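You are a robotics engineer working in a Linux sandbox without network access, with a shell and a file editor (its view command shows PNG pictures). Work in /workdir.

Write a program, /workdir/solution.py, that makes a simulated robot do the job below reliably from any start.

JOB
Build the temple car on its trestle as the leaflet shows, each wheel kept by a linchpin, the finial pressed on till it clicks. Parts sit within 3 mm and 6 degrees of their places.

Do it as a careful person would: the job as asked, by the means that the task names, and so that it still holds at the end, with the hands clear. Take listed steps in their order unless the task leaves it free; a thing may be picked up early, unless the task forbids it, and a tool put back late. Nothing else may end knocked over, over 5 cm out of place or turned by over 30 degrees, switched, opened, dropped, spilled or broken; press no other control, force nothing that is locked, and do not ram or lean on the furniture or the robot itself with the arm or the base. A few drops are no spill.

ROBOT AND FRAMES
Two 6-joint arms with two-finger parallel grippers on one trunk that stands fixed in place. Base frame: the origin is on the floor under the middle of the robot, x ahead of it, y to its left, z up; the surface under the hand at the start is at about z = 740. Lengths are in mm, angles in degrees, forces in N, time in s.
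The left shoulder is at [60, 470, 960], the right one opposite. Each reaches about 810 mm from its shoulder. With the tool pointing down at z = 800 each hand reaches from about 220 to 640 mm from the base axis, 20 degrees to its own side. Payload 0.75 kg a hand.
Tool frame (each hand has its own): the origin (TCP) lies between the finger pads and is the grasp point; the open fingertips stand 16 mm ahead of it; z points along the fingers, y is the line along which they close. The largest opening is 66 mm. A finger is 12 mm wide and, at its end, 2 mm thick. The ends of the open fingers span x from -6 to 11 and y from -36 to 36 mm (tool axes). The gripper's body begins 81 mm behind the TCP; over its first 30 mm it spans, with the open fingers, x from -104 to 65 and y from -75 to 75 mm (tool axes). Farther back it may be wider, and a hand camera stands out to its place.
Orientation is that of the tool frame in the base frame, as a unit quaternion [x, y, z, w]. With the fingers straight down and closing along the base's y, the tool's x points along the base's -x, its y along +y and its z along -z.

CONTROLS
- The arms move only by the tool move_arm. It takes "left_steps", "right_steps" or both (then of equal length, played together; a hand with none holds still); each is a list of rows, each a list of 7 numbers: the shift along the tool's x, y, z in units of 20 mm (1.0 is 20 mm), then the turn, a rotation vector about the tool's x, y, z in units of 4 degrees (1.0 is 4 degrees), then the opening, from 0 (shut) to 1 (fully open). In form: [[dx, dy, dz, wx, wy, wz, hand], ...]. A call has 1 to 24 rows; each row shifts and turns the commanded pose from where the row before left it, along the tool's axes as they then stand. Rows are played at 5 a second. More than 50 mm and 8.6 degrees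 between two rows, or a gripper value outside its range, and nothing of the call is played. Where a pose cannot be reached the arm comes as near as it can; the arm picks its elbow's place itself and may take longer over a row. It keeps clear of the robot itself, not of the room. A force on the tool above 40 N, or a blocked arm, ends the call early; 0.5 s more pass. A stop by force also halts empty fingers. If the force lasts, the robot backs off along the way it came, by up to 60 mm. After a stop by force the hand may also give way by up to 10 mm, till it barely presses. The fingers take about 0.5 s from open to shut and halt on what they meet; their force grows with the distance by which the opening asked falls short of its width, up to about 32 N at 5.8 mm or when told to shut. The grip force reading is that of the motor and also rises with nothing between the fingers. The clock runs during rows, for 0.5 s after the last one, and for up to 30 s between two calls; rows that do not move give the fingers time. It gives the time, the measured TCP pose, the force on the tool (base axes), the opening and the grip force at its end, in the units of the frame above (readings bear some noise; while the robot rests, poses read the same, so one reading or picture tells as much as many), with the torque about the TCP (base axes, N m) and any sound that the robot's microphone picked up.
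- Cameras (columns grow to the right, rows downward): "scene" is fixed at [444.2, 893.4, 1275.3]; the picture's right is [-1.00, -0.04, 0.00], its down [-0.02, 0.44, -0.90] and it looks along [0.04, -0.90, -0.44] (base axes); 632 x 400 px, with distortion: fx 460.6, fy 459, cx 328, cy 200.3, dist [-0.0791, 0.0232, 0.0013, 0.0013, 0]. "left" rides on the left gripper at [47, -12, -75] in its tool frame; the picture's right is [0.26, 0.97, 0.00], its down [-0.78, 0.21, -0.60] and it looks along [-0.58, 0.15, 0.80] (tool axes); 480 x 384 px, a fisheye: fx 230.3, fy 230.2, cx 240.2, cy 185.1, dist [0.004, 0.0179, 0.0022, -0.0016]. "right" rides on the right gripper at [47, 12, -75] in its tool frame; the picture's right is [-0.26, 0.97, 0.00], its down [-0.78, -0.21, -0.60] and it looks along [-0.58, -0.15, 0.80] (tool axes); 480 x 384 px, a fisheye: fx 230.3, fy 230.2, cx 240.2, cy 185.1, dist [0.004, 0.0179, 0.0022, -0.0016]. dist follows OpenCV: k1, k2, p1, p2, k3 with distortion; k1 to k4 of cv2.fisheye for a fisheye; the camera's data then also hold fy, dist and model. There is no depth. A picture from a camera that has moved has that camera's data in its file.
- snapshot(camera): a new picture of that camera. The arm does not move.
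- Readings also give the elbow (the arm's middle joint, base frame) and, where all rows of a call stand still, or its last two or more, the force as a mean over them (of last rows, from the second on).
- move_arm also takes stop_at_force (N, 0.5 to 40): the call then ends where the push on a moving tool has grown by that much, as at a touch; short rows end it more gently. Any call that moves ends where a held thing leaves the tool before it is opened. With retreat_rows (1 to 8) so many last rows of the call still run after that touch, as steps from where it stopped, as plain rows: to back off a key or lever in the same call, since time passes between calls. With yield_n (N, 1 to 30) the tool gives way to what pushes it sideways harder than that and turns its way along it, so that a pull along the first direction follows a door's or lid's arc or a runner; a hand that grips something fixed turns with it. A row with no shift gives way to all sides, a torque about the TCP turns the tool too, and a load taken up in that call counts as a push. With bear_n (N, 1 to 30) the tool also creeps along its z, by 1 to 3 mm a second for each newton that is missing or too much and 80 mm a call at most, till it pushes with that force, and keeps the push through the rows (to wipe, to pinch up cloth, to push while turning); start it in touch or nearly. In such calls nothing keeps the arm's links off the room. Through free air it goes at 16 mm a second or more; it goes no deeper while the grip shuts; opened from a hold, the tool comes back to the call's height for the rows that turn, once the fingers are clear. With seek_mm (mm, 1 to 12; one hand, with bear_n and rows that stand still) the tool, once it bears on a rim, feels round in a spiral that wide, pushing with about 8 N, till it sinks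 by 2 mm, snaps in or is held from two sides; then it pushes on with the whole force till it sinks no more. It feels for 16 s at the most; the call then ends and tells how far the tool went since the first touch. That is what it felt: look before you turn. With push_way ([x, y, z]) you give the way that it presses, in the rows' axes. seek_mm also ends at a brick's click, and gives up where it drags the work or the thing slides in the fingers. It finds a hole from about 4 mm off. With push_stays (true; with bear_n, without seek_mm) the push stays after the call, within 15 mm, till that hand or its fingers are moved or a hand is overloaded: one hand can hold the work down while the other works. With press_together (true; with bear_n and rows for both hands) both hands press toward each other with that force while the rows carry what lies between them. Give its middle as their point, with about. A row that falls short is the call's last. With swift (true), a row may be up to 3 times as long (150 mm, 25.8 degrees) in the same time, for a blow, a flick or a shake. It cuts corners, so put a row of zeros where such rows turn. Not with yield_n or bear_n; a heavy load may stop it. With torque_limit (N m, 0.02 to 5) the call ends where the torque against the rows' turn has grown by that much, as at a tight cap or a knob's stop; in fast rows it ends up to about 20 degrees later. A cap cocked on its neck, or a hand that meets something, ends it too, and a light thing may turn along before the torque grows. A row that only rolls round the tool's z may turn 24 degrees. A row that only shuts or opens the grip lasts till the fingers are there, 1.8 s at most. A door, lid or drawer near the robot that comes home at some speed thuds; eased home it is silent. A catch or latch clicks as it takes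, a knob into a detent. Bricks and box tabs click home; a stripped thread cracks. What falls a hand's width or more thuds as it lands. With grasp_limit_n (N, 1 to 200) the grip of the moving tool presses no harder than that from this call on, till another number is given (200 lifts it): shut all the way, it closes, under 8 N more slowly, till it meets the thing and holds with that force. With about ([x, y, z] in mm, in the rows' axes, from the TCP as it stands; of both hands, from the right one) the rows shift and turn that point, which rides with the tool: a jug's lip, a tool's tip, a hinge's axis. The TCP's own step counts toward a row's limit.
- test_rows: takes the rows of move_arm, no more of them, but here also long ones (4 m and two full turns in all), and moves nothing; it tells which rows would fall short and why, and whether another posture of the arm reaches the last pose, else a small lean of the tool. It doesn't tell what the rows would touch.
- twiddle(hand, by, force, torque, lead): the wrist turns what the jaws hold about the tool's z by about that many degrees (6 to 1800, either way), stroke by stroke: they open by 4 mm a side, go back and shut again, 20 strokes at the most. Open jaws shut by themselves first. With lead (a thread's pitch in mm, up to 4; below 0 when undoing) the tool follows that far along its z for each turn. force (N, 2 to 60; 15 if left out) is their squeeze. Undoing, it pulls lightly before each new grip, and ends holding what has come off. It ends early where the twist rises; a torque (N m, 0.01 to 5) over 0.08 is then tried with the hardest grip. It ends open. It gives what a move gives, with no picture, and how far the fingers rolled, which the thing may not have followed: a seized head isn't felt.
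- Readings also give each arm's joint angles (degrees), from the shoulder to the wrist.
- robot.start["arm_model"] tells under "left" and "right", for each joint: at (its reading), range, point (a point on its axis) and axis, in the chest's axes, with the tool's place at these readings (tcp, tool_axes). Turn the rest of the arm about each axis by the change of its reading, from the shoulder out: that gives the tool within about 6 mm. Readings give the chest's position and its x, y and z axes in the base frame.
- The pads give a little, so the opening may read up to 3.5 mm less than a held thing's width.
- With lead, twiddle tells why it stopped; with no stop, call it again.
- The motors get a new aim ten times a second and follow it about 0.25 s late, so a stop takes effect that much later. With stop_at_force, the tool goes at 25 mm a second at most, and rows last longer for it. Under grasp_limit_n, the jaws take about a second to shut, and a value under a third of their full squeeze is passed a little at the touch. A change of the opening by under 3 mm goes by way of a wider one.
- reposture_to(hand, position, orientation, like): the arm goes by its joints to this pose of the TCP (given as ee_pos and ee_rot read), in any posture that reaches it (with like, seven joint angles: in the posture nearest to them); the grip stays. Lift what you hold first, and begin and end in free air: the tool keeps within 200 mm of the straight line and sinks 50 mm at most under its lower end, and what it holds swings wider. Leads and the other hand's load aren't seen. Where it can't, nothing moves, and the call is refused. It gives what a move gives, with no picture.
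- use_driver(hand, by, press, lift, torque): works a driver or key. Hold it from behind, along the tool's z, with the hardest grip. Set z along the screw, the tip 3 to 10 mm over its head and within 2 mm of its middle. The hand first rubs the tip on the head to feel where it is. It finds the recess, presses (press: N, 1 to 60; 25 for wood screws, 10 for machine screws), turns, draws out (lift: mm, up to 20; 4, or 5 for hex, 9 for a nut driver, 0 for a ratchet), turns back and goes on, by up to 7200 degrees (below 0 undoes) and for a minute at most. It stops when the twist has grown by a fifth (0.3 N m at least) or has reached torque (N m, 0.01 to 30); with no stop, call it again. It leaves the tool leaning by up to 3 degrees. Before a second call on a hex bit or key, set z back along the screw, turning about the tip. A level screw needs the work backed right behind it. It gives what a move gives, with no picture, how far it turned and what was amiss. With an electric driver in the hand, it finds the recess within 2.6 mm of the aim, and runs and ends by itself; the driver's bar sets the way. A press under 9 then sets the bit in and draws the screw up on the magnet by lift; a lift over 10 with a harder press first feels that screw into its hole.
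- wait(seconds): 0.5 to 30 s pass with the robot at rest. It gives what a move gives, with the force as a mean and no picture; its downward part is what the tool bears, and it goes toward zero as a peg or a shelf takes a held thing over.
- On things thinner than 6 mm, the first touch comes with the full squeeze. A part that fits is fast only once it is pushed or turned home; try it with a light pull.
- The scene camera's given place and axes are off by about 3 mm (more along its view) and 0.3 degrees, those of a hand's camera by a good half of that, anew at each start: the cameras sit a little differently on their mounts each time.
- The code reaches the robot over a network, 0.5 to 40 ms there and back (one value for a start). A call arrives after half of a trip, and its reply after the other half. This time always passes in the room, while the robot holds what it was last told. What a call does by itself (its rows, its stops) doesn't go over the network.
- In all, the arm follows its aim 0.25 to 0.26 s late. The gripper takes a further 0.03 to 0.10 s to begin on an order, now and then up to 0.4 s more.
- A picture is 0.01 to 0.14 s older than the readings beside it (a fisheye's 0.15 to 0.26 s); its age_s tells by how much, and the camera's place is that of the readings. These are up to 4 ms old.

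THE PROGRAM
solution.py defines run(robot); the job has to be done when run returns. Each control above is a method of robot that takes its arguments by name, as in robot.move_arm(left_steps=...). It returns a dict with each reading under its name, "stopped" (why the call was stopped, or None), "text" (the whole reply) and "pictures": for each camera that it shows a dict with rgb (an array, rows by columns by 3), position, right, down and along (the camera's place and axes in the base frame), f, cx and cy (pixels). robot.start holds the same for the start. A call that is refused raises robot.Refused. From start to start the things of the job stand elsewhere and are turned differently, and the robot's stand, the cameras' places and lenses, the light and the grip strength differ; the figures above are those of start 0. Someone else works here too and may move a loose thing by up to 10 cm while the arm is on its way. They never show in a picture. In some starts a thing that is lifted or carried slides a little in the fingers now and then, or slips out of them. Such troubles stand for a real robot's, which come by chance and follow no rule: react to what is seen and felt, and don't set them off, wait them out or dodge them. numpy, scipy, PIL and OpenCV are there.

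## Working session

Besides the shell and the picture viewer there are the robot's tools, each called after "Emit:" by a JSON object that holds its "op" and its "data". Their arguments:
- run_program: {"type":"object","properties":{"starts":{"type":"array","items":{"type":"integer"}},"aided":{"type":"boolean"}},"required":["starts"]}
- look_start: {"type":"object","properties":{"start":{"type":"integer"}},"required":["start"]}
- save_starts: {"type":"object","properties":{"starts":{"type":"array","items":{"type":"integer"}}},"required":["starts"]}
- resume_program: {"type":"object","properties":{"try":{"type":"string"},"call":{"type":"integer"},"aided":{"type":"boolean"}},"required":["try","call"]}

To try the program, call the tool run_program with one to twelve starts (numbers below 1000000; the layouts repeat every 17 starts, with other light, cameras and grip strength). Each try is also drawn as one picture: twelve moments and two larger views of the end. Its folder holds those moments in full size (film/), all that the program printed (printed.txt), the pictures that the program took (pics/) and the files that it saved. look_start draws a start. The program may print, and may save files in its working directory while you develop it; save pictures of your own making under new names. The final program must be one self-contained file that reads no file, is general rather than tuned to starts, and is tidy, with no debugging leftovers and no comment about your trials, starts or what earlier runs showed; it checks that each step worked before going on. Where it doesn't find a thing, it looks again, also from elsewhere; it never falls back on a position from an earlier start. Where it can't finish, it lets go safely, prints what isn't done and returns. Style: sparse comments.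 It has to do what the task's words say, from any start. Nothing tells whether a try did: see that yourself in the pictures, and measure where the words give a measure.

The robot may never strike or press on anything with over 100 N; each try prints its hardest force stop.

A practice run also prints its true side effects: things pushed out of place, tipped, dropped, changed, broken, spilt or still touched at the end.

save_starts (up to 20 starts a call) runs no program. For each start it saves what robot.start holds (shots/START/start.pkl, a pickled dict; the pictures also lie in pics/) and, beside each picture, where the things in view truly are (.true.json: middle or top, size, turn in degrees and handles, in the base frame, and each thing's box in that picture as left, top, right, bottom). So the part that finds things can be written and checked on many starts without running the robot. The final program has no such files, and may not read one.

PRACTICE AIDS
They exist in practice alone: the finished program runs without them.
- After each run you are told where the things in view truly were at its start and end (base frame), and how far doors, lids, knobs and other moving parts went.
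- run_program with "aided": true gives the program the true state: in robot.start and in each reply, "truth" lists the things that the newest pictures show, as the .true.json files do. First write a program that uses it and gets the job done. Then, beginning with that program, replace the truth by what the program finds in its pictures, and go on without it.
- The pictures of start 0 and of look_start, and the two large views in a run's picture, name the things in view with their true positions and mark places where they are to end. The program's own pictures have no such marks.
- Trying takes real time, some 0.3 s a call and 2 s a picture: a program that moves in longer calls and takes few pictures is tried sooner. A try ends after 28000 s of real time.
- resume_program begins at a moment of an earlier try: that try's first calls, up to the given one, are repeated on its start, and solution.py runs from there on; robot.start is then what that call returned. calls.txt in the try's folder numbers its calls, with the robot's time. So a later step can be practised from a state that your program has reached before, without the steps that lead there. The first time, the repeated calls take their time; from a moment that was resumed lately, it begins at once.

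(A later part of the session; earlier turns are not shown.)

View /workdir/tmp/scenes0.png

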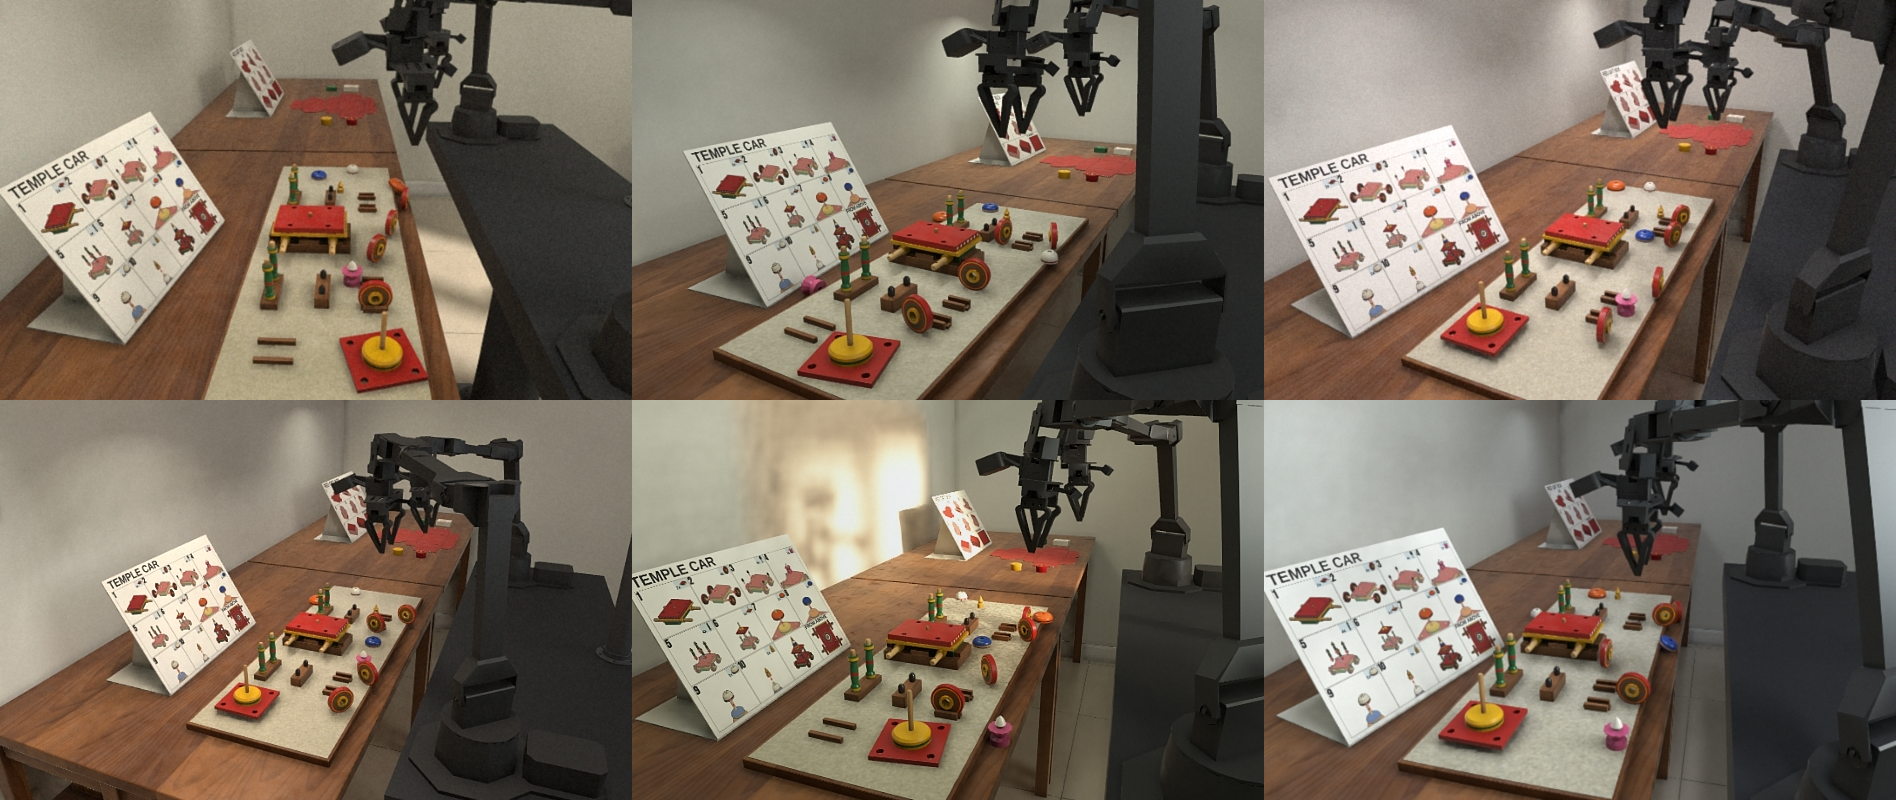

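View /workdir/tmp/scenes1.png

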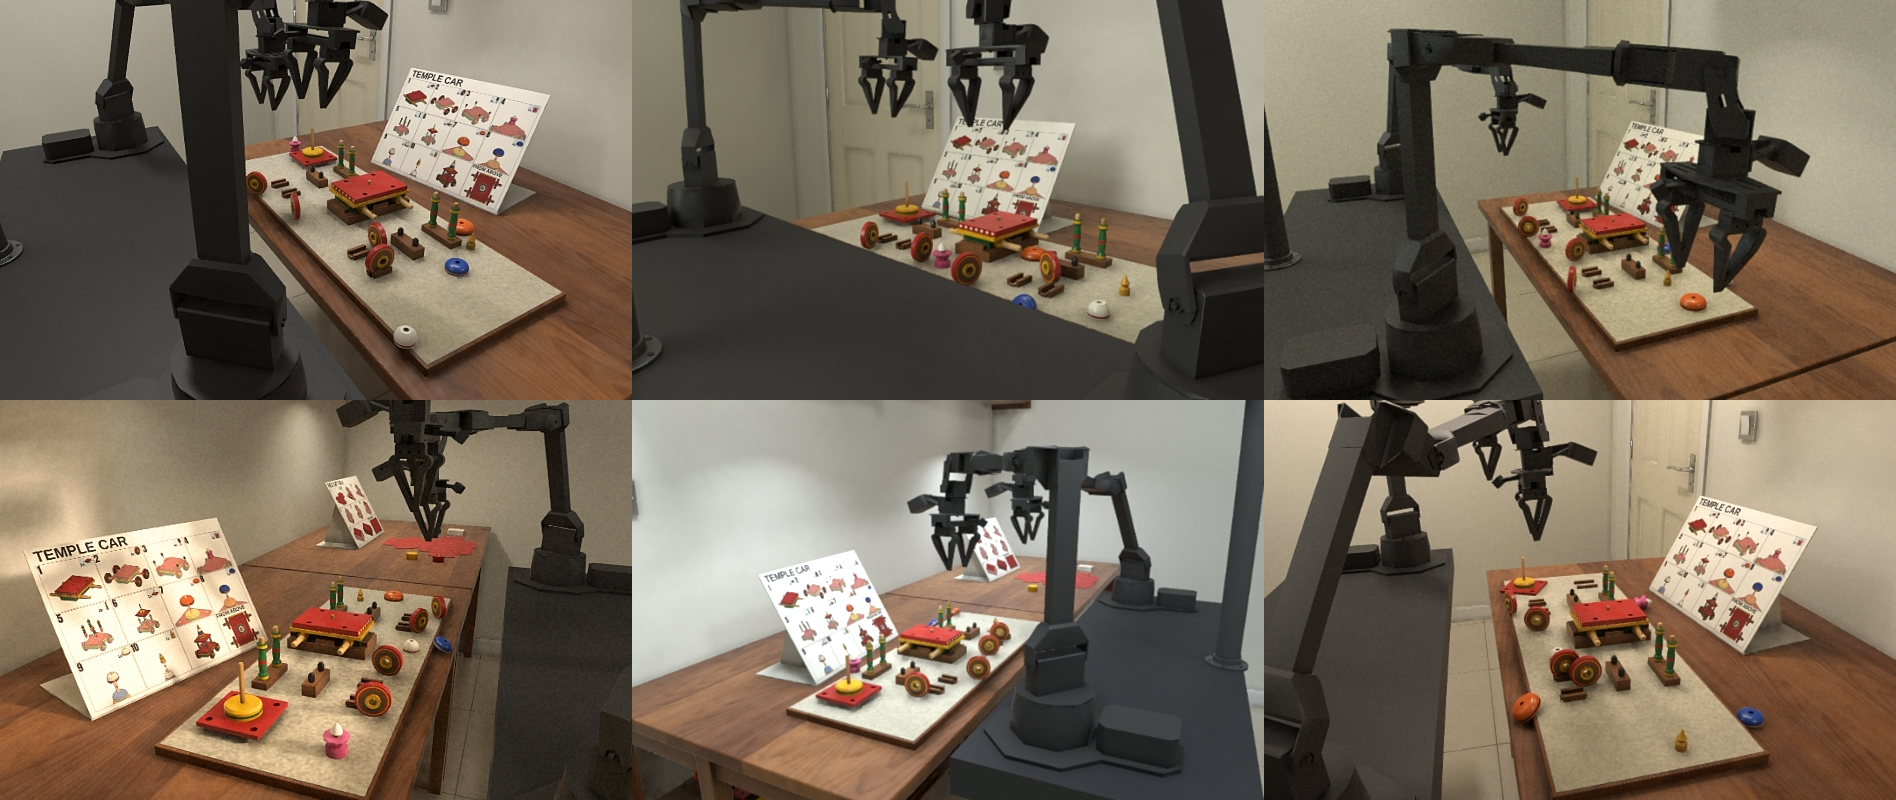

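View /workdir/tmp/scenes2.png

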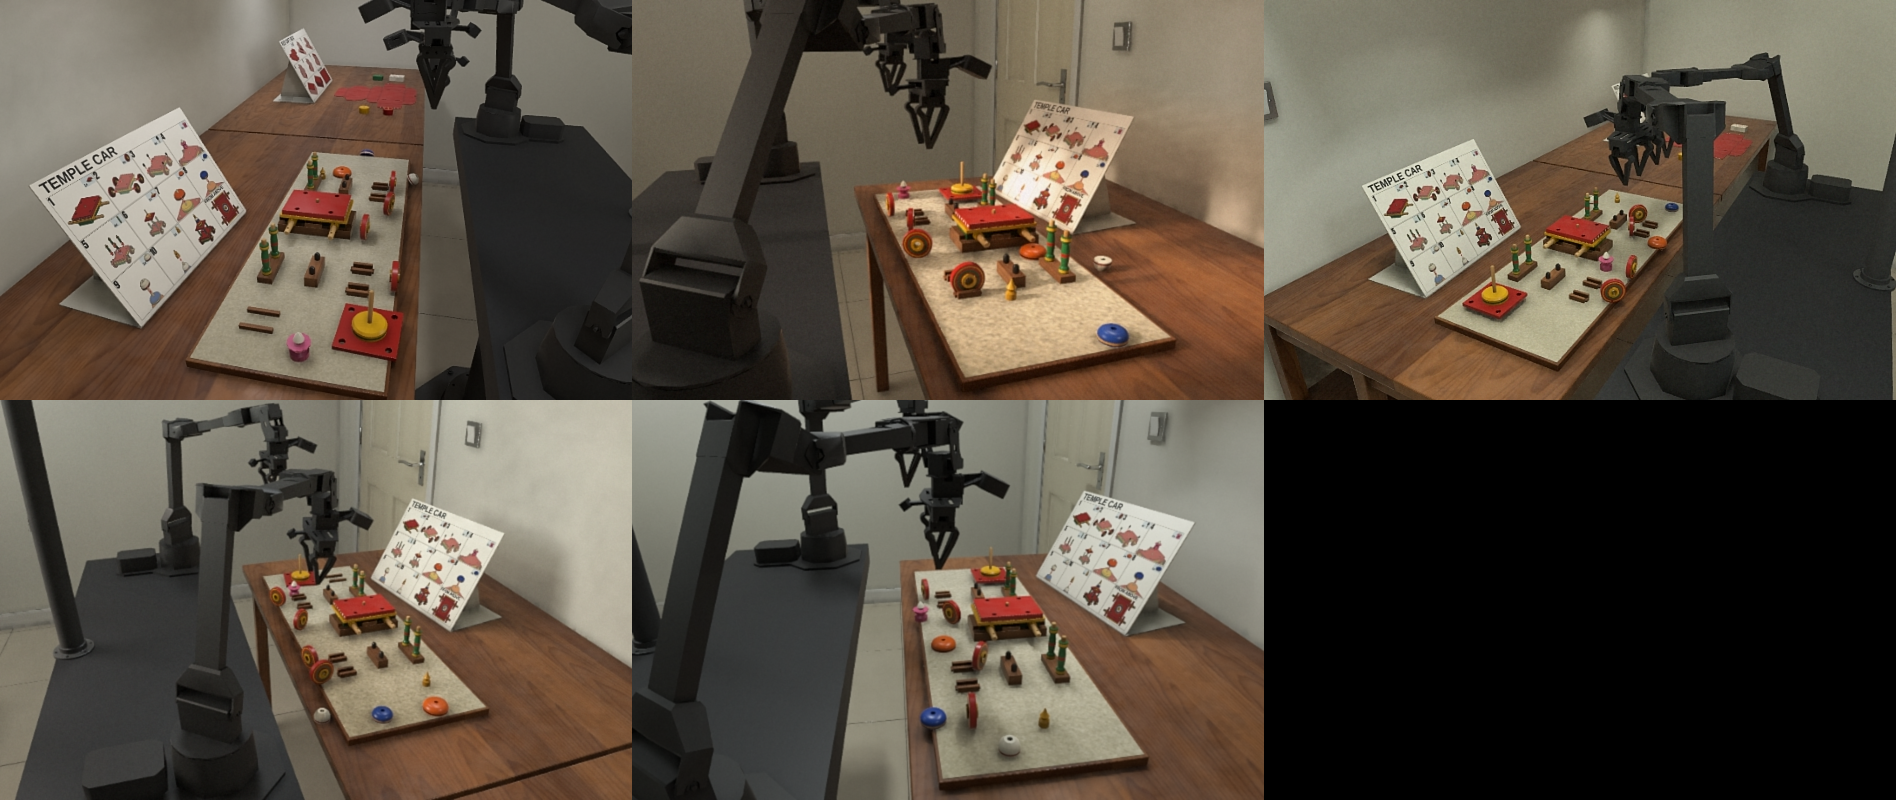

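```bash
cd /workdir && cat > solution.py <<'EOF'
import numpy as np, pickle, time
from scipy.spatial.transform import Rotation as Rot
DOWN=np.diag([-1.,1,-1])
def run(robot):
    st=dict(robot.start)
    def pose(h,r): return np.array(r[h+'_ee_pos']),Rot.from_quat(r[h+'_ee_rot']).as_matrix()
    cmd={h:pose(h,st) for h in('left','right')}
    last=[st]
    def go(h,p,R,op=1.0,**kw):
        p0,R0=cmd[h]
        p=np.array(p,float)
        rv=Rot.from_matrix(R0.T@R).as_rotvec()
        n=max(1,int(np.ceil(max(np.linalg.norm(p-p0)/30,np.degrees(np.linalg.norm(rv))/7))))
        rows=[]
        for i in range(n):
            Ri=R0@Rot.from_rotvec(rv*i/n).as_matrix()
            rows.append(list(Ri.T@(p-p0)/n/20)+list(np.degrees(rv)/n/4)+[op])
        rows+= [[0]*6+[op]]*2
        for i in range(0,len(rows),24):
            r=robot.move_arm(**{h+'_steps':rows[i:i+24]},**kw)
        cmd[h]=(p,R)
        pm,Rm=pose(h,r)
        print(h,'goal',p,'err',np.round(pm-p,1),np.round(np.degrees(Rot.from_matrix(Rm@R.T).as_rotvec()),2),r[h+'_force'],r['stopped'],r[h+'_joint angles'],list(r['pictures']))
        last[0]=r
        return r
    def E(yaw=0,pitch=0,roll=0):
        return Rot.from_euler('ZYX',[yaw,pitch,roll],degrees=True).as_matrix()@DOWN
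    print(st.get('truth'))
    print([a for a in dir(robot) if not a.startswith('_')])
    r=go('right',[300,-330,1050],E())
    print(r['text']); print(r.keys())
    r=go('left',[560,130,960],E(0,-45))
    r=robot.snapshot(camera='left');print(r['text'],r.keys())
    r=go('left',[640,130,900],E(0,-30))
    r=robot.snapshot(camera='left')
    r=go('left',[640,0,900],E(0,-30))
    r=robot.snapshot(camera='left')
    r=go('left',[470,70,900],E(0,20))
    r=robot.snapshot(camera='left')
    r=go('left',[470,110,860],E(0,0))
    r=robot.snapshot(camera='left')
    print(r.get('truth'))
    r=robot.snapshot(camera='scene')
    for i in range(3):
        r=robot.move_arm(left_steps=[[0]*6+[1]]*2); print(r['left_ee_pos'],r['left_force'])
    print(robot.test_rows(left_steps=[[-20,0,0,0,0,0,1]]))
EOF
```

```text
(no output)
```

Emit:
{"op": "run_program", "data": {"starts": [0], "aided": true}}

```text
start 0: the program ran to its end; ended at 15 s after 16 calls; force stops 0; side effects: none; picture: runs/003_start0/film.png
truly, at the start (base frame, mm): red wheel middle [379.0, 114.0, 786.0], turned 145.0 degrees; black linchpin middle [479.0, 208.0, 779.0], turned -90.0 degrees; red wheel middle [389.0, 263.0, 786.0], turned -90.0 degrees; black linchpin middle [479.0, 253.0, 779.0], turned -90.0 degrees; red wheel middle [342.0, 9.0, 786.0], turned 158.0 degrees; black linchpin middle [479.0, -112.0, 779.0], turned -90.0 degrees; red wheel middle [294.0, -151.0, 768.0], turned 167.0 degrees; black linchpin middle [479.0, -157.0, 779.0], turned -90.0 degrees; green pillar middle [569.0, 203.0, 806.0], turned -90.0 degrees; green pillar middle [569.0, 258.0, 806.0], turned -90.0 degrees; green pillar middle [569.0, -107.0, 806.0], turned -90.0 degrees; green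 pillar middle [569.0, -162.0, 806.0], turned -90.0 degrees; lotus seat middle [427.0, 190.0, 782.0], turned 53.0 degrees; car roof middle [384.0, 381.0, 803.0], turned -75.0 degrees; orange dome middle [302.0, -247.0, 761.0], turned 121.0 degrees; blue dome middle [518.0, -296.0, 766.0], turned -27.0 degrees
truly, at the end (base frame, mm): red wheel middle [379.0, 114.0, 786.0], turned 145.0 degrees; black linchpin middle [479.0, 208.0, 779.0], turned -90.0 degrees; red wheel middle [389.0, 263.0, 786.0], turned -90.0 degrees; black linchpin middle [479.0, 253.0, 779.0], turned -90.0 degrees; red wheel middle [342.0, 9.0, 786.0], turned 158.0 degrees; red wheel middle [294.0, -151.0, 768.0], turned 167.0 degrees; green pillar middle [569.0, 203.0, 806.0], turned -90.0 degrees; green pillar middle [569.0, 258.0, 806.0], turned -90.0 degrees; green pillar middle [569.0, -107.0, 806.0], turned -90.0 degrees; green pillar middle [569.0, -162.0, 806.0], turned -90.0 degrees; lotus seat middle [427.0, 190.0, 782.0], turned 53.0 degrees; car roof middle [384.0, 381.0, 803.0], turned -75.0 degrees; orange dome middle [302.0, -247.0, 761.0], turned 121.0 degrees; blue dome middle [518.0, -296.0, 766.0], turned -27.0 degrees; white dome middle [424.0, -337.0, 769.0], turned 38.0 degrees; gold finial middle [456.0, -202.0, 775.0], turned -178.0 degrees
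ture reaches the last pose from here)', 'left hand would fall short': 'row 1 (row 1: joint 2 at its end (1 is at the shoulder); short by 262.0 mm and 0.0 degrees; no clear posture reaches the last pose from here)', 'truth': [{'name': 'red wheel', 'centre': [379.0, 114.0, 786.0], 'size': [18.0, 57.0, 57.0], 'yaw': 145.0, 'tilt': 0, 'foot_top_z': [758.0, 815.0]}, {'name': 'black linchpin', 'centre': [479.0, 208.0, 779.0], 'size': [12.0, 12.0, 36.0], 'yaw': -90.0, 'tilt': 0, 'foot_top_z': [761.0, 797.0]}, {'name': 'red wheel', 'centre': [389.0, 263.0, 786.0], 'size': [18.0, 57.0, 57.0], 'yaw': -90.0, 'tilt': 0, 'foot_top_z': [758.0, 815.0]}, {'name': 'black linchpin', 'centre': [479.0, 253.0, 779.0], 'size': [12.0, 12.0, 36.0], 'yaw': -90.0, 'tilt': 0, 'foot_top_z': [761.0, 797.0]}, {'name': 'red wheel', 'centre': [342.0, 9.0, 786.0], 'size': [18.0, 57.0, 57.0], 'yaw': 158.0, 'tilt': 0, 'foot_top_z': [758.0, 815.0]}, {'name': 'red wheel', 'centre': [294.0, -151.0, 768.0], 'size': [18.0, 57.0, 57.0], 'yaw': 167.0, 'tilt': 0, 'foot_top_z': [740.0, 797.0]}, {'name': 'green pillar', 'centre': [569.0, 203.0, 806.0], 'size': [18.0, 18.0, 90.0], 'yaw': -90.0, 'tilt': 0, 'foot_top_z': [761.0, 851.0]}, {'name': 'green pillar', 'centre': [569.0, 258.0, 806.0], 'size': [18.0, 18.0, 90.0], 'yaw': -90.0, 'tilt': 0, 'foot_top_z': [761.0, 851.0]}, {'name': 'green pillar', 'centre': [569.0, -107.0, 806.0], 'size': [18.0, 18.0, 90.0], 'yaw': -90.0, 'tilt': 0, 'foot_top_z': [761.0, 851.0]}, {'name': 'green pillar', 'centre': [569.0, -162.0, 806.0], 'size': [18.0, 18.0, 90.0], 'yaw': -90.0, 'tilt': 0, 'foot_top_z': [761.0, 851.0]}, {'name': 'lotus seat', 'centre': [427.0, 190.0, 782.0], 'size': [36.0, 35.0, 48.0], 'yaw': 53.0, 'tilt': 0, 'foot_top_z': [758.0, 806.0]}, {'name': 'car roof', 'centre':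 [384.0, 381.0, 803.0], 'size': [104.0, 104.0, 91.0], 'yaw': -75.0, 'tilt': 0, 'foot_top_z': [758.0, 849.0]}, {'name': 'orange dome', 'centre': [302.0, -247.0, 761.0], 'size': [54.0, 51.0, 18.0], 'yaw': 121.0, 'tilt': 33, 'foot_top_z': [734.0, 788.0]}, {'name': 'blue dome', 'centre': [518.0, -296.0, 766.0], 'size': [44.0, 42.0, 17.0], 'yaw': -27.0, 'tilt': 0, 'foot_top_z': [758.0, 775.0]}, {'name': 'white dome', 'centre': [424.0, -337.0, 769.0], 'size': [34.0, 32.0, 22.0], 'yaw': 38.0, 'tilt': 0, 'foot_top_z': [758.0, 780.0]}, {'name': 'gold finial', 'centre': [456.0, -202.0, 775.0], 'size': [18.0, 18.0, 35.0], 'yaw': -178.0, 'tilt': 0, 'foot_top_z': [758.0, 793.0]}], 'pictures': {}}
```

```bash
cd /workdir/runs/003_start0 && ls -R . | head -80; cut -c1-700 printed.txt; cat calls.txt | cut -c1-200
```

```text
.:
calls.txt
film
film.png
pics
printed.txt
solution.py

./film:
00_0s.png
01_0s.png
02_5s.png
03_5s.png
04_5s.png
05_11s.png
06_11s.png
07_12s.png
08_12s.png
09_12s.png
10_15s.png
11_15s.png

./pics:
000_left.json
000_left.png
000_right.json
000_right.png
000_scene.json
000_scene.png
004_left.json
004_left.png
006_left.json
006_left.png
008_left.json
008_left.png
011_left.json
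011_left.png
013_left.json
013_left.png
014_scene.json
014_scene.png
[{'name': 'red wheel', 'centre': [379.0, 114.0, 786.0], 'size': [18.0, 57.0, 57.0], 'yaw': 145.0, 'tilt': 0, 'foot_top_z': [758.0, 815.0]}, {'name': 'black linchpin', 'centre': [479.0, 208.0, 779.0], 'size': [12.0, 12.0, 36.0], 'yaw': -90.0, 'tilt': 0, 'foot_top_z': [761.0, 797.0]}, {'name': 'red wheel', 'centre': [389.0, 263.0, 786.0], 'size': [18.0, 57.0, 57.0], 'yaw': -90.0, 'tilt': 0, 'foot_top_z': [758.0, 815.0]}, {'name': 'black linchpin', 'centre': [479.0, 253.0, 779.0], 'size': [12.0, 12.0, 36.0], 'yaw': -90.0, 'tilt': 0, 'foot_top_z': [761.0, 797.0]}, {'name': 'red wheel', 'centre': [342.0, 9.0, 786.0], 'size': [18.0, 57.0, 57.0], 'yaw': 158.0, 'tilt': 0, 'foot_top_z': [758.0, 815.0
['Refused', 'start']
right goal [ 300. -330. 1050.] err [-0.1  1.3 -2.4] [-0.34  1.15 -0.23] [5.9, 4.7, 2.5] None [30.3, -14.4, 0.0, 107.9, 0.3, 87.6, 30.4] []
clock: 2.6
left_ee_pos: [350.7, 227.2, 1068.8]
left_ee_rot: [0.001, 1.0, 0.002, -0.005]
left_force: [-1.7, 1.5, -1.5]
left_mean force: [-1.13, 0.78, -0.95]
left_moment: [-0.07, -0.07, 0.01]
left_width: 66.0
left_grip_force: 0.1
left_joint angles: [39.8, 4.2, 0.0, 83.2, 0.3, 93.2, 39.6]
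left_elbow: [123.1, 417.9, 1255.1]
right_ee_pos: [299.9, -328.7, 1047.6]
right_ee_rot: [0.002, 1.0, -0.003, -0.01]
right_force: [5.9, 4.7, 2.5]
right_mean force: [5.71, 3.64, 2.78]
right_moment: [-0.14, 0.19, -0.02]
right_width: 66.0
right_grip_force: 0.0
right_joint angles: [30.3, -14.4, 0.0, 107.9, 0.3, 87.6, 30.4]
right_elbow: [45.2, -479.0, 1265.1]
right joints allow a turn about the tool's z of: [140.0, -200.0]
chest position: [0.1, 0.1, 959.9]
chest axes: [[1.0, 0.0, 0.0], [0.0, 1.0, 0.0], [0.0, 0.0, 1.0]]
dict_keys(['stopped', 'text', 'clock', 'left_ee_pos', 'left_ee_rot', 'left_force', 'left_mean force', 'left_moment', 'left_width', 'left_grip_force', 'left_joint angles', 'left_elbow', 'right_ee_pos', 'right_ee_rot', 'right_force', 'right_mean force', 'right_moment', 'right_width', 'right_grip_force', 'right_joint angles', 'right_elbow', "right joints allow a turn about the tool's z of", 'chest position', 'chest axes', 'truth', 'pictures'])
left goal [560. 130. 960.] err [-1.3  1.8  0.6] [0.06 0.59 0.15] [-6.4, 5.9, -0.2] None [43.3, 30.9, 0.0, 75.2, -41.4, 46.8, 65.3] []
taken dict_keys(['stopped', 'text', 'taken', 'truth', 'pictures'])
left goal [640. 130. 900.] err [ 1.4 -3.9  1.3] [-0.31  0.2   0.27] [2.2, -3.3, 2.7] None [35.4, 62.1, 0.0, 22.8, -17.6, 70.9, 38.0] []
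left goal [640.   0. 900.] err [  3.1 121.6   5.2] [-0.67 -0.27  0.29] [-1.0, 1.0, 0.7] None [35.7, 65.6, 0.0, 15.2, -17.4, 74.3, 37.2] []
left goal [470.  70. 900.] err [  0.8 121.9 -17.1] [0.6  0.87 0.13] [10.7, -6.5, -1.0] None [30.1, 47.5, 0.0, 51.9, 10.1, 99.0, 30.2] []
left goal [470. 110. 860.] err [ -1.2 123.6 -13.7] [0.57 1.49 0.  ] [9.0, -5.1, -2.1] None [29.9, 32.3, 0.0, 84.6, 0.3, 64.8, 29.8] []
[{'name': 'red wheel', 'centre': [379.0, 114.0, 786.0], 'size': [18.0, 57.0, 57.0], 'yaw': 145.0, 'tilt': 0, 'foot_top_z': [758.0, 815.0]}, {'name': 'black linchpin', 'centre': [479.0, 208.0, 779.0], 'size': [12.0, 12.0, 36.0], 'yaw': -90.0, 'tilt': 0, 'foot_top_z': [761.0, 797.0]}, {'name': 'red wheel', 'centre': [389.0, 263.0, 786.0], 'size': [18.0, 57.0, 57.0], 'yaw': -90.0, 'tilt': 0, 'foot_top_z': [758.0, 815.0]}, {'name': 'black linchpin', 'centre': [479.0, 253.0, 779.0], 'size': [12.0, 12.0, 36.0], 'yaw': -90.0, 'tilt': 0, 'foot_top_z': [761.0, 797.0]}, {'name': 'red wheel', 'centre': [342.0, 9.0, 786.0], 'size': [18.0, 57.0, 57.0], 'yaw': 158.0, 'tilt': 0, 'foot_top_z': [758.0, 815.0
[468.7, 233.6, 846.4] [7.8, -4.1, -2.1]
[468.6, 233.6, 846.5] [8.3, -4.3, -0.9]
[468.5, 233.7, 846.5] [6.8, -4.4, -0.6]
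{'stopped': None, 'text': 'left hand would fall short: row 1 (row 1: joint 2 at its end (1 is at the shoulder); short by 262.0 mm and 0.0 degrees; no clear posture reaches the last pose from here)', 'left hand would fall short': 'row 1 (row 1: joint 2 at its end (1 is at the shoulder); short by 262.0 mm and 0.0 degrees; no clear posture reaches the last pose from here)', 'truth': [{'name': 'red wheel', 'centre': [379.0, 114.0, 786.0], 'size': [18.0, 57.0, 57.0], 'yaw': 145.0, 'tilt': 0, 'foot_top_z': [758.0, 815.0]}, {'name': 'black linchpin', 'centre': [479.0, 208.0, 779.0], 'size': [12.0, 12.0, 36.0], 'yaw': -90.0, 'tilt': 0, 'foot_top_z': [761.0, 797.0]}, {'name': 'red wheel', 'centre': [
1 2.6 s move_arm
2 5.3 s move_arm
3 5.3 s snapshot
4 7.1 s move_arm
5 7.2 s snapshot
6 8.0 s move_arm
7 8.1 s snapshot
8 10.6 s move_arm
9 10.7 s snapshot
10 12.2 s move_arm
11 12.3 s snapshot
12 12.3 s snapshot
13 13.3 s move_arm
14 14.2 s move_arm
15 15.2 s move_arm
16 15.2 s test_rows
```

View /workdir/runs/003_start0/film.png

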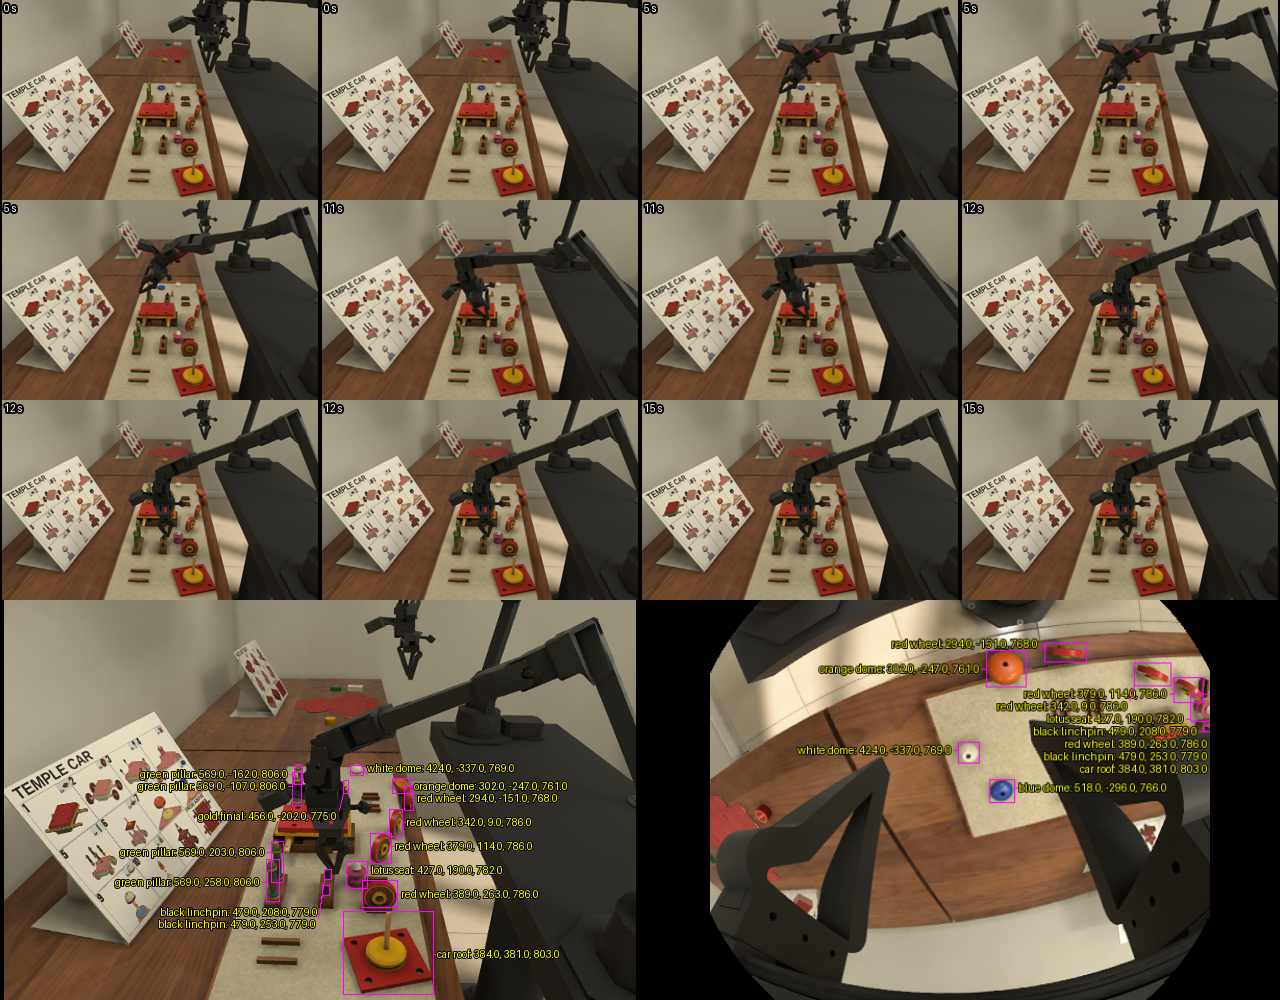

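```bash
cd /workdir && cat > tools.py <<'EOF'
import numpy as np, json, cv2
from PIL import Image
def load(path):
    c=json.load(open(path+'.json')); c['rgb']=np.array(Image.open(path+'.png').convert('RGB')); return c
def mont(ims,cols,out,scale=1.0):
    h=max(i.shape[0] for i in ims); w=max(i.shape[1] for i in ims)
    rows=(len(ims)+cols-1)//cols
    W=np.zeros((rows*h,cols*w,3),np.uint8)
    for i,im in enumerate(ims):
        if im.ndim==2: im=np.dstack([im]*3)
        W[i//cols*h:i//cols*h+im.shape[0],i%cols*w:i%cols*w+im.shape[1]]=im
    if scale!=1: W=cv2.resize(W,None,fx=scale,fy=scale,interpolation=cv2.INTER_CUBIC if scale>1 else cv2.INTER_AREA)
    Image.fromarray(W).save(out)
EOF
python3 -c "
from tools import *
ims=[load(f'runs/003_start0/pics/{n}_left')['rgb'][::-1,::-1] for n in ['004','006']]
mont(ims,2,'tmp/a.png',2)
import pickle
im=pickle.load(open('shots/0/start.pkl','rb'))['pictures']['scene']['rgb']
mont([im[105:350,0:230]],1,'tmp/b.png',4)
"
```

```text
(no output)
```

View /workdir/tmp/a.png

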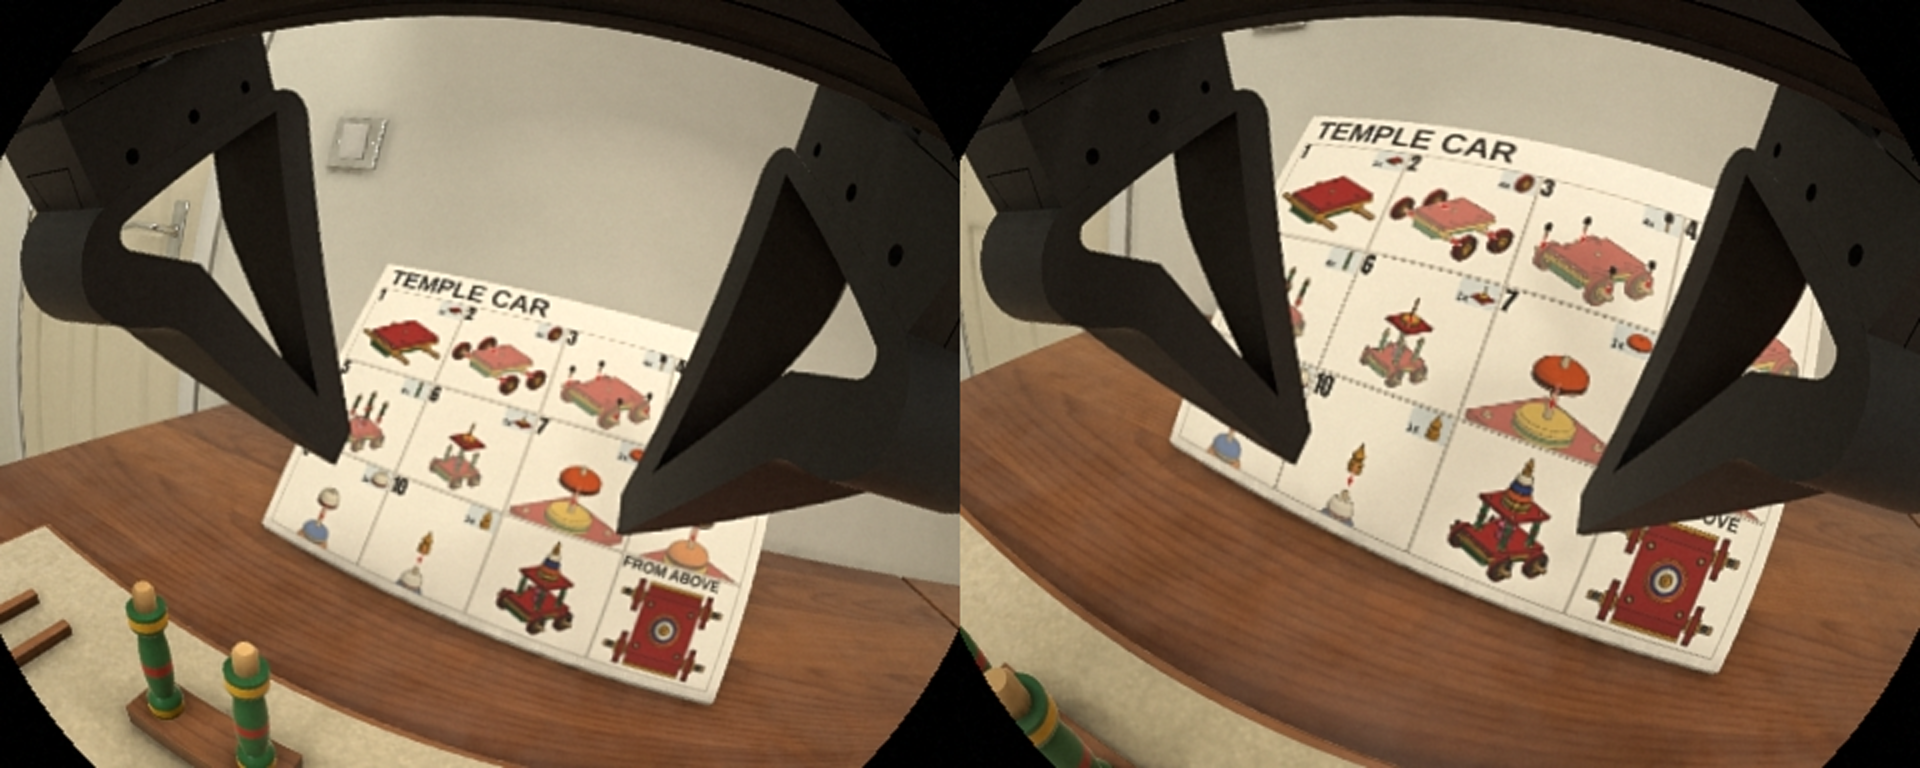

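```bash
cd /workdir && mkdir -p dev && cat > dev/kin0.py <<'EOF'
import numpy as np, pickle, time
from scipy.spatial.transform import Rotation as Rot
DOWN=np.diag([-1.,1,-1])
SIDE={'left':1,'right':-1}
UP_X,UP_Z,FORE,HAND=59.55,300.0,300.0,199.8
def rx(a): c,s=np.cos(a),np.sin(a); return np.array([[1,0,0],[0,c,-s],[0,s,c]])
def ry(a): c,s=np.cos(a),np.sin(a); return np.array([[c,0,s],[0,1,0],[-s,0,c]])
def rz(a): c,s=np.cos(a),np.sin(a); return np.array([[c,-s,0],[s,c,0],[0,0,1]])
TOOL=np.array([[0,0,1.],[0,1,0],[-1,0,0]])
def fk(h,q):
    # q: azimuth, shoulder, elbow, roll, pitch, roll (radians; same sense for both arms)
    R=rz(q[0])@ry(q[1]); p=np.array([60,470*SIDE[h],960.])+R@[UP_X,0,UP_Z]
    R=R@ry(q[2]-np.pi/2); p=p+R[:,0]*FORE
    R=R@rx(q[3])@ry(q[4])@rx(q[5])
    return p+R[:,0]*HAND,R@TOOL
def ik(h,p,R,flip=False):
    w=np.array(p)-HAND*R[:,2]-[60,470*SIDE[h],960.]
    a=np.arctan2(w[1],w[0]); r=np.hypot(w[0],w[1]); d=np.hypot(r,w[2]); U=np.hypot(UP_X,UP_Z)
    if d>U+FORE: return None
    up=np.arctan2(r,w[2])-np.arccos((U*U+d*d-FORE**2)/(2*U*d))
    fo=np.arctan2(r,w[2])+np.arccos((FORE**2+d*d-U*U)/(2*FORE*d))
    q1=up-np.arctan2(UP_X,UP_Z); q2=fo-q1
    M=(rz(a)@ry(fo-np.pi/2)).T@R@TOOL.T
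    s=-1 if flip else 1
    return np.array([a,q1,q2,np.arctan2(s*M[1,0],-s*M[2,0]),s*np.arccos(np.clip(M[0,0],-1,1)),np.arctan2(s*M[0,1],s*M[0,2])])
def ori(az,tilt,roll=0): return rz(np.radians(az))@ry(-np.radians(tilt))@DOWN@rz(np.radians(roll))
def pose(h,r): return np.array(r[h+'_ee_pos']),Rot.from_quat(r[h+'_ee_rot']).as_matrix()
def azim(h,p): return np.degrees(np.arctan2(p[1]-470*SIDE[h],p[0]-60))
def okq(q):
    if q is None: return False
    d=np.degrees(q)
    return d[1]<68 and d[2]>22 and -100<d[4]<122 and abs(d[3])<170 and abs(d[5])<172
class Rig:
    def __init__(s,robot):
        s.robot=robot; s.r=dict(robot.start); s.cmd={h:pose(h,s.r) for h in SIDE}; s.log=[]; s.pics=[]; s.op={h:1.0 for h in SIDE}
    def go(s,h,p,R,op=None,still=2,step=30,**kw):
        if op is not None: s.op[h]=op
        op=s.op[h]
        p0,R0=s.cmd[h]; p=np.array(p,float)
        rv=Rot.from_matrix(R0.T@R).as_rotvec()
        n=max(1,int(np.ceil(max(np.linalg.norm(p-p0)/step,np.degrees(np.linalg.norm(rv))/7))))
        rows=[]
        for i in range(n):
            Ri=R0@Rot.from_rotvec(rv*i/n).as_matrix()
            if not okq(ik(h,p0+(p-p0)*(i+1)/n,R0@Rot.from_rotvec(rv*(i+1)/n).as_matrix())):
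                print('unreachable',h,p); return None
            rows.append(list(Ri.T@(p-p0)/n/20)+list(np.degrees(rv)/n/4)+[op])
        rows+= [[0]*6+[op]]*still
        for i in range(0,len(rows),24):
            r=s.robot.move_arm(**{h+'_steps':rows[i:i+24]},**kw)
            if r['stopped']: print('STOPPED',r['stopped'])
        s.cmd[h]=(p,R); s.r=r
        s.log.append((h,p,R,{k:v for k,v in r.items() if k not in('pictures','truth')}))
        return r
    def snap(s,c):
        r=s.robot.snapshot(camera=c); pic=dict(r['pictures'][c]); pic['cam']=c; pic['truth']=r.get('truth'); pic['read']={k:v for k,v in s.r.items() if k not in('pictures','truth')}
        s.pics.append(pic); return pic
    def save(s): pickle.dump((s.log,s.pics),open('data.pkl','wb'))
EOF
python3 -c "
exec(open('dev/kin0.py').read())
for s in range(0,17,3):
    d=pickle.load(open(f'shots/{s}/start.pkl','rb'))
    for h in SIDE:
        m=d['arm_model'][h]
        p=np.array(m['tcp'])+[0,0,960];R=np.array(m['tool_axes']).T
        q=ik(h,p,R);print(h,np.round(np.degrees(q),2),m['at'],np.round(fk(h,q)[0]-p,2), np.round(np.linalg.norm(np.diff(np.array(m['point']+[m['tcp']]),axis=0),axis=1),2))
"
cat > dev/exp1.py <<'EOF'
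def run(robot):
    g=Rig(robot); t0=time.time()
    rng=np.random.default_rng(1)
    g.go('right',[300,-400,1050],ori(0,0))
    h='left'
    L=[([400,300,980],0,0,0),([400,200,950],-20,-10,0),([420,100,950],-30,0,0),([420,150,900],-60,0,0),([480,200,900],-90,0,0),([480,170,880],-40,15,60),([500,140,870],-40,25,70),
       ([450,110,860],-40,20,0),([450,50,870],-40,25,-40),([500,60,870],-40,30,-90),([520,60,890],-40,30,-140),([550,120,900],-40,30,-165),([520,230,900],-30,10,-165),([460,260,880],-30,0,-120),([420,200,870],-30,0,-60),
       ([380,150,860],-30,0,-20),([360,230,860],-30,0,0),([380,300,900],-30,0,-90),([330,380,900],0,0,0),([400,450,900],0,0,70),([460,400,900],0,10,150),([520,330,890],-20,10,80),([480,290,850],-30,0,60),([440,230,860],-30,20,0)]
    for p,a,t,r in L:
        if g.go(h,p,ori(a,t,r),still=3): g.snap(h)
        if len(g.log)%4==0: g.snap('scene')
    g.go('left',[300,400,1050],ori(0,0))
    h='right'
    L=[([350,-350,950],0,0,0),([380,-340,850],10,0,0),([470,-300,840],10,10,0),([420,-210,850],20,0,0),([290,-250,850],20,0,0),([280,-170,870],40,0,0),([400,-150,900],40,0,0),([440,-130,860],40,15,0),([480,-80,870],40,30,-50),([500,-50,870],40,40,-90),([480,-20,890],45,40,-160),([520,-130,910],40,30,-160),([500,-220,890],30,10,-120),([520,-220,890],30,10,-30),([420,-60,880],45,20,40),([380,-20,880],50,20,100),([350,-100,880],50,10,160),([330,-250,870],40,0,160)]
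    for p,a,t,r in L:
        if g.go(h,p,ori(a,t,r),still=3): g.snap(h)
        if len(g.log)%4==0: g.snap('scene')
    g.go('right',[300,-400,1050],ori(0,0))
    g.snap('scene')
    g.save(); print(time.time()-t0)
EOF
cat dev/kin0.py dev/exp1.py > solution.py
```

```text
left [-3.976e+01  4.170e+00  8.326e+01 -9.000e-02  9.313e+01 -3.964e+01] [39.75, 4.19, 0.0, 83.25, 0.13, 93.17, 39.59] [ 0.   -0.   -0.01] [ 48.1    0.   305.9  200.01  99.94 104.81  95.  ]
right [ 5.986e+01  1.066e+01  7.352e+01 -6.000e-02  9.632e+01  5.976e+01] [59.85, 10.66, 0.0, 73.53, -0.02, 96.34, 59.71] [-0.   -0.    0.01] [ 48.     0.   305.86 200.02 100.   104.81  95.  ]
left [-4.989e+01  5.920e+00  7.531e+01  5.000e-02  9.937e+01 -4.984e+01] [49.88, 5.94, 0.0, 75.29, -0.01, 99.41, 49.79] [ 0.   -0.   -0.01] [ 48.     0.   305.83 200.06 100.04 104.81  95.01]
right [ 6.014e+01  1.420e+01  6.916e+01 -1.000e-02  9.730e+01  6.015e+01] [60.14, 14.21, 0.0, 69.16, 0.03, 97.33, 60.1] [ 0.    0.   -0.01] [ 48.1    0.   305.84 200.01  99.99 104.81  95.01]
left [-5.332e+01  2.381e+01  6.708e+01 -7.000e-02  8.987e+01 -5.330e+01] [53.31, 23.83, 0.0, 67.05, 0.11, 89.9, 53.25] [-0.  0. -0.] [ 48.     0.   305.91 199.96  99.99 104.71  95.01]
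right [49.73  3.44 82.43 -0.12 94.74 49.7 ] [49.72, 3.45, 0.0, 82.42, -0.08, 94.77, 49.65] [ 0.    0.   -0.01] [ 48.1    0.   305.88 199.97 100.02 104.81  95.01]
left [-5.0370e+01  9.4200e+00  7.0120e+01  5.0000e-02  1.0112e+02 -5.0350e+01] [50.36, 9.42, 0.0, 70.13, -0.02, 101.13, 50.3] [ 0.   -0.   -0.01] [ 48.     0.   305.83 200.05  99.95 104.71  95.01]
right [53.08 22.02 69.88 -0.19 88.78 53.03] [53.08, 22.04, 0.0, 69.86, -0.15, 88.81, 52.98] [-0. -0. -0.] [ 48.1    0.   305.82 200.01  99.97 104.71  95.01]
left [-49.25   1.61  73.33   0.11 105.66 -49.23] [49.25, 1.61, 0.0, 73.33, -0.08, 105.68, 49.19] [ 0.   -0.   -0.01] [ 48.     0.   305.85 200.02  99.94 104.81  95.01]
right [ 6.136e+01  2.274e+01  6.082e+01 -4.000e-02  9.714e+01  6.131e+01] [61.36, 22.74, 0.0, 60.85, 0.0, 97.15, 61.27] [ 0.  0. -0.] [ 48.1    0.   305.89 199.99  99.98 104.71  95.01]
left [-4.986e+01  6.330e+00  7.216e+01  9.000e-02  1.021e+02 -4.981e+01] [49.85, 6.34, 0.0, 72.15, -0.05, 102.13, 49.77] [ 0.   -0.   -0.01] [ 48.     0.   305.87 200.02 100.   104.71  95.01]
right [ 5.175e+01  1.606e+01  7.878e+01 -5.000e-02  8.585e+01  5.171e+01] [51.75, 16.08, 0.0, 78.76, -0.02, 85.88, 51.65] [-0.   -0.   -0.01] [ 48.1    0.   305.89 199.95  99.96 104.81  95.01]
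```

Emit:
{"op": "run_program", "data": {"starts": [0], "aided": true}}

```text
start 0: the program ran to its end; ended at 116 s after 99 calls; force stops 0; side effects: none; picture: runs/004_start0/film.png
truly, at the start (base frame, mm): red wheel middle [379.0, 114.0, 786.0], turned 145.0 degrees; black linchpin middle [479.0, 208.0, 779.0], turned -90.0 degrees; red wheel middle [389.0, 263.0, 786.0], turned -90.0 degrees; black linchpin middle [479.0, 253.0, 779.0], turned -90.0 degrees; red wheel middle [342.0, 9.0, 786.0], turned 158.0 degrees; black linchpin middle [479.0, -112.0, 779.0], turned -90.0 degrees; red wheel middle [294.0, -151.0, 768.0], turned 167.0 degrees; black linchpin middle [479.0, -157.0, 779.0], turned -90.0 degrees; green pillar middle [569.0, 203.0, 806.0], turned -90.0 degrees; green pillar middle [569.0, 258.0, 806.0], turned -90.0 degrees; green pillar middle [569.0, -107.0, 806.0], turned -90.0 degrees; green pillar middle [569.0, -162.0, 806.0], turned -90.0 degrees; lotus seat middle [427.0, 190.0, 782.0], turned 53.0 degrees; car roof middle [384.0, 381.0, 803.0], turned -75.0 degrees; orange dome middle [302.0, -247.0, 761.0], turned 121.0 degrees; blue dome middle [518.0, -296.0, 766.0], turned -27.0 degrees
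truly, at the end (base frame, mm): red wheel middle [379.0, 114.0, 786.0], turned 145.0 degrees; black linchpin middle [479.0, 208.0, 779.0], turned -90.0 degrees; red wheel middle [389.0, 263.0, 786.0], turned -90.0 degrees; black linchpin middle [479.0, 253.0, 779.0], turned -90.0 degrees; red wheel middle [342.0, 9.0, 786.0], turned 158.0 degrees; black linchpin middle [479.0, -112.0, 779.0], turned -90.0 degrees; red wheel middle [294.0, -151.0, 768.0], turned 167.0 degrees; black linchpin middle [479.0, -157.0, 779.0], turned -90.0 degrees; green pillar middle [569.0, 203.0, 806.0], turned -90.0 degrees; green pillar middle [569.0, 258.0, 806.0], turned -90.0 degrees; green pillar middle [569.0, -107.0, 806.0], turned -90.0 degrees; green pillar middle [569.0, -162.0, 806.0], turned -90.0 degrees; lotus seat middle [427.0, 190.0, 782.0], turned 53.0 degrees; car roof middle [384.0, 381.0, 803.0], turned -75.0 degrees; orange dome middle [302.0, -247.0, 761.0], turned 121.0 degrees; blue dome middle [518.0, -296.0, 766.0], turned -27.0 degrees
160.78886461257935
```

```bash
cd /workdir; ls runs runs/004*; cat runs/004*/printed.txt
```

```text
runs:
002_start1
003_start0
004_start0

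runs/004_start0:
calls.txt
data.pkl
film
film.png
pics
printed.txt
solution.py
160.78886461257935
```

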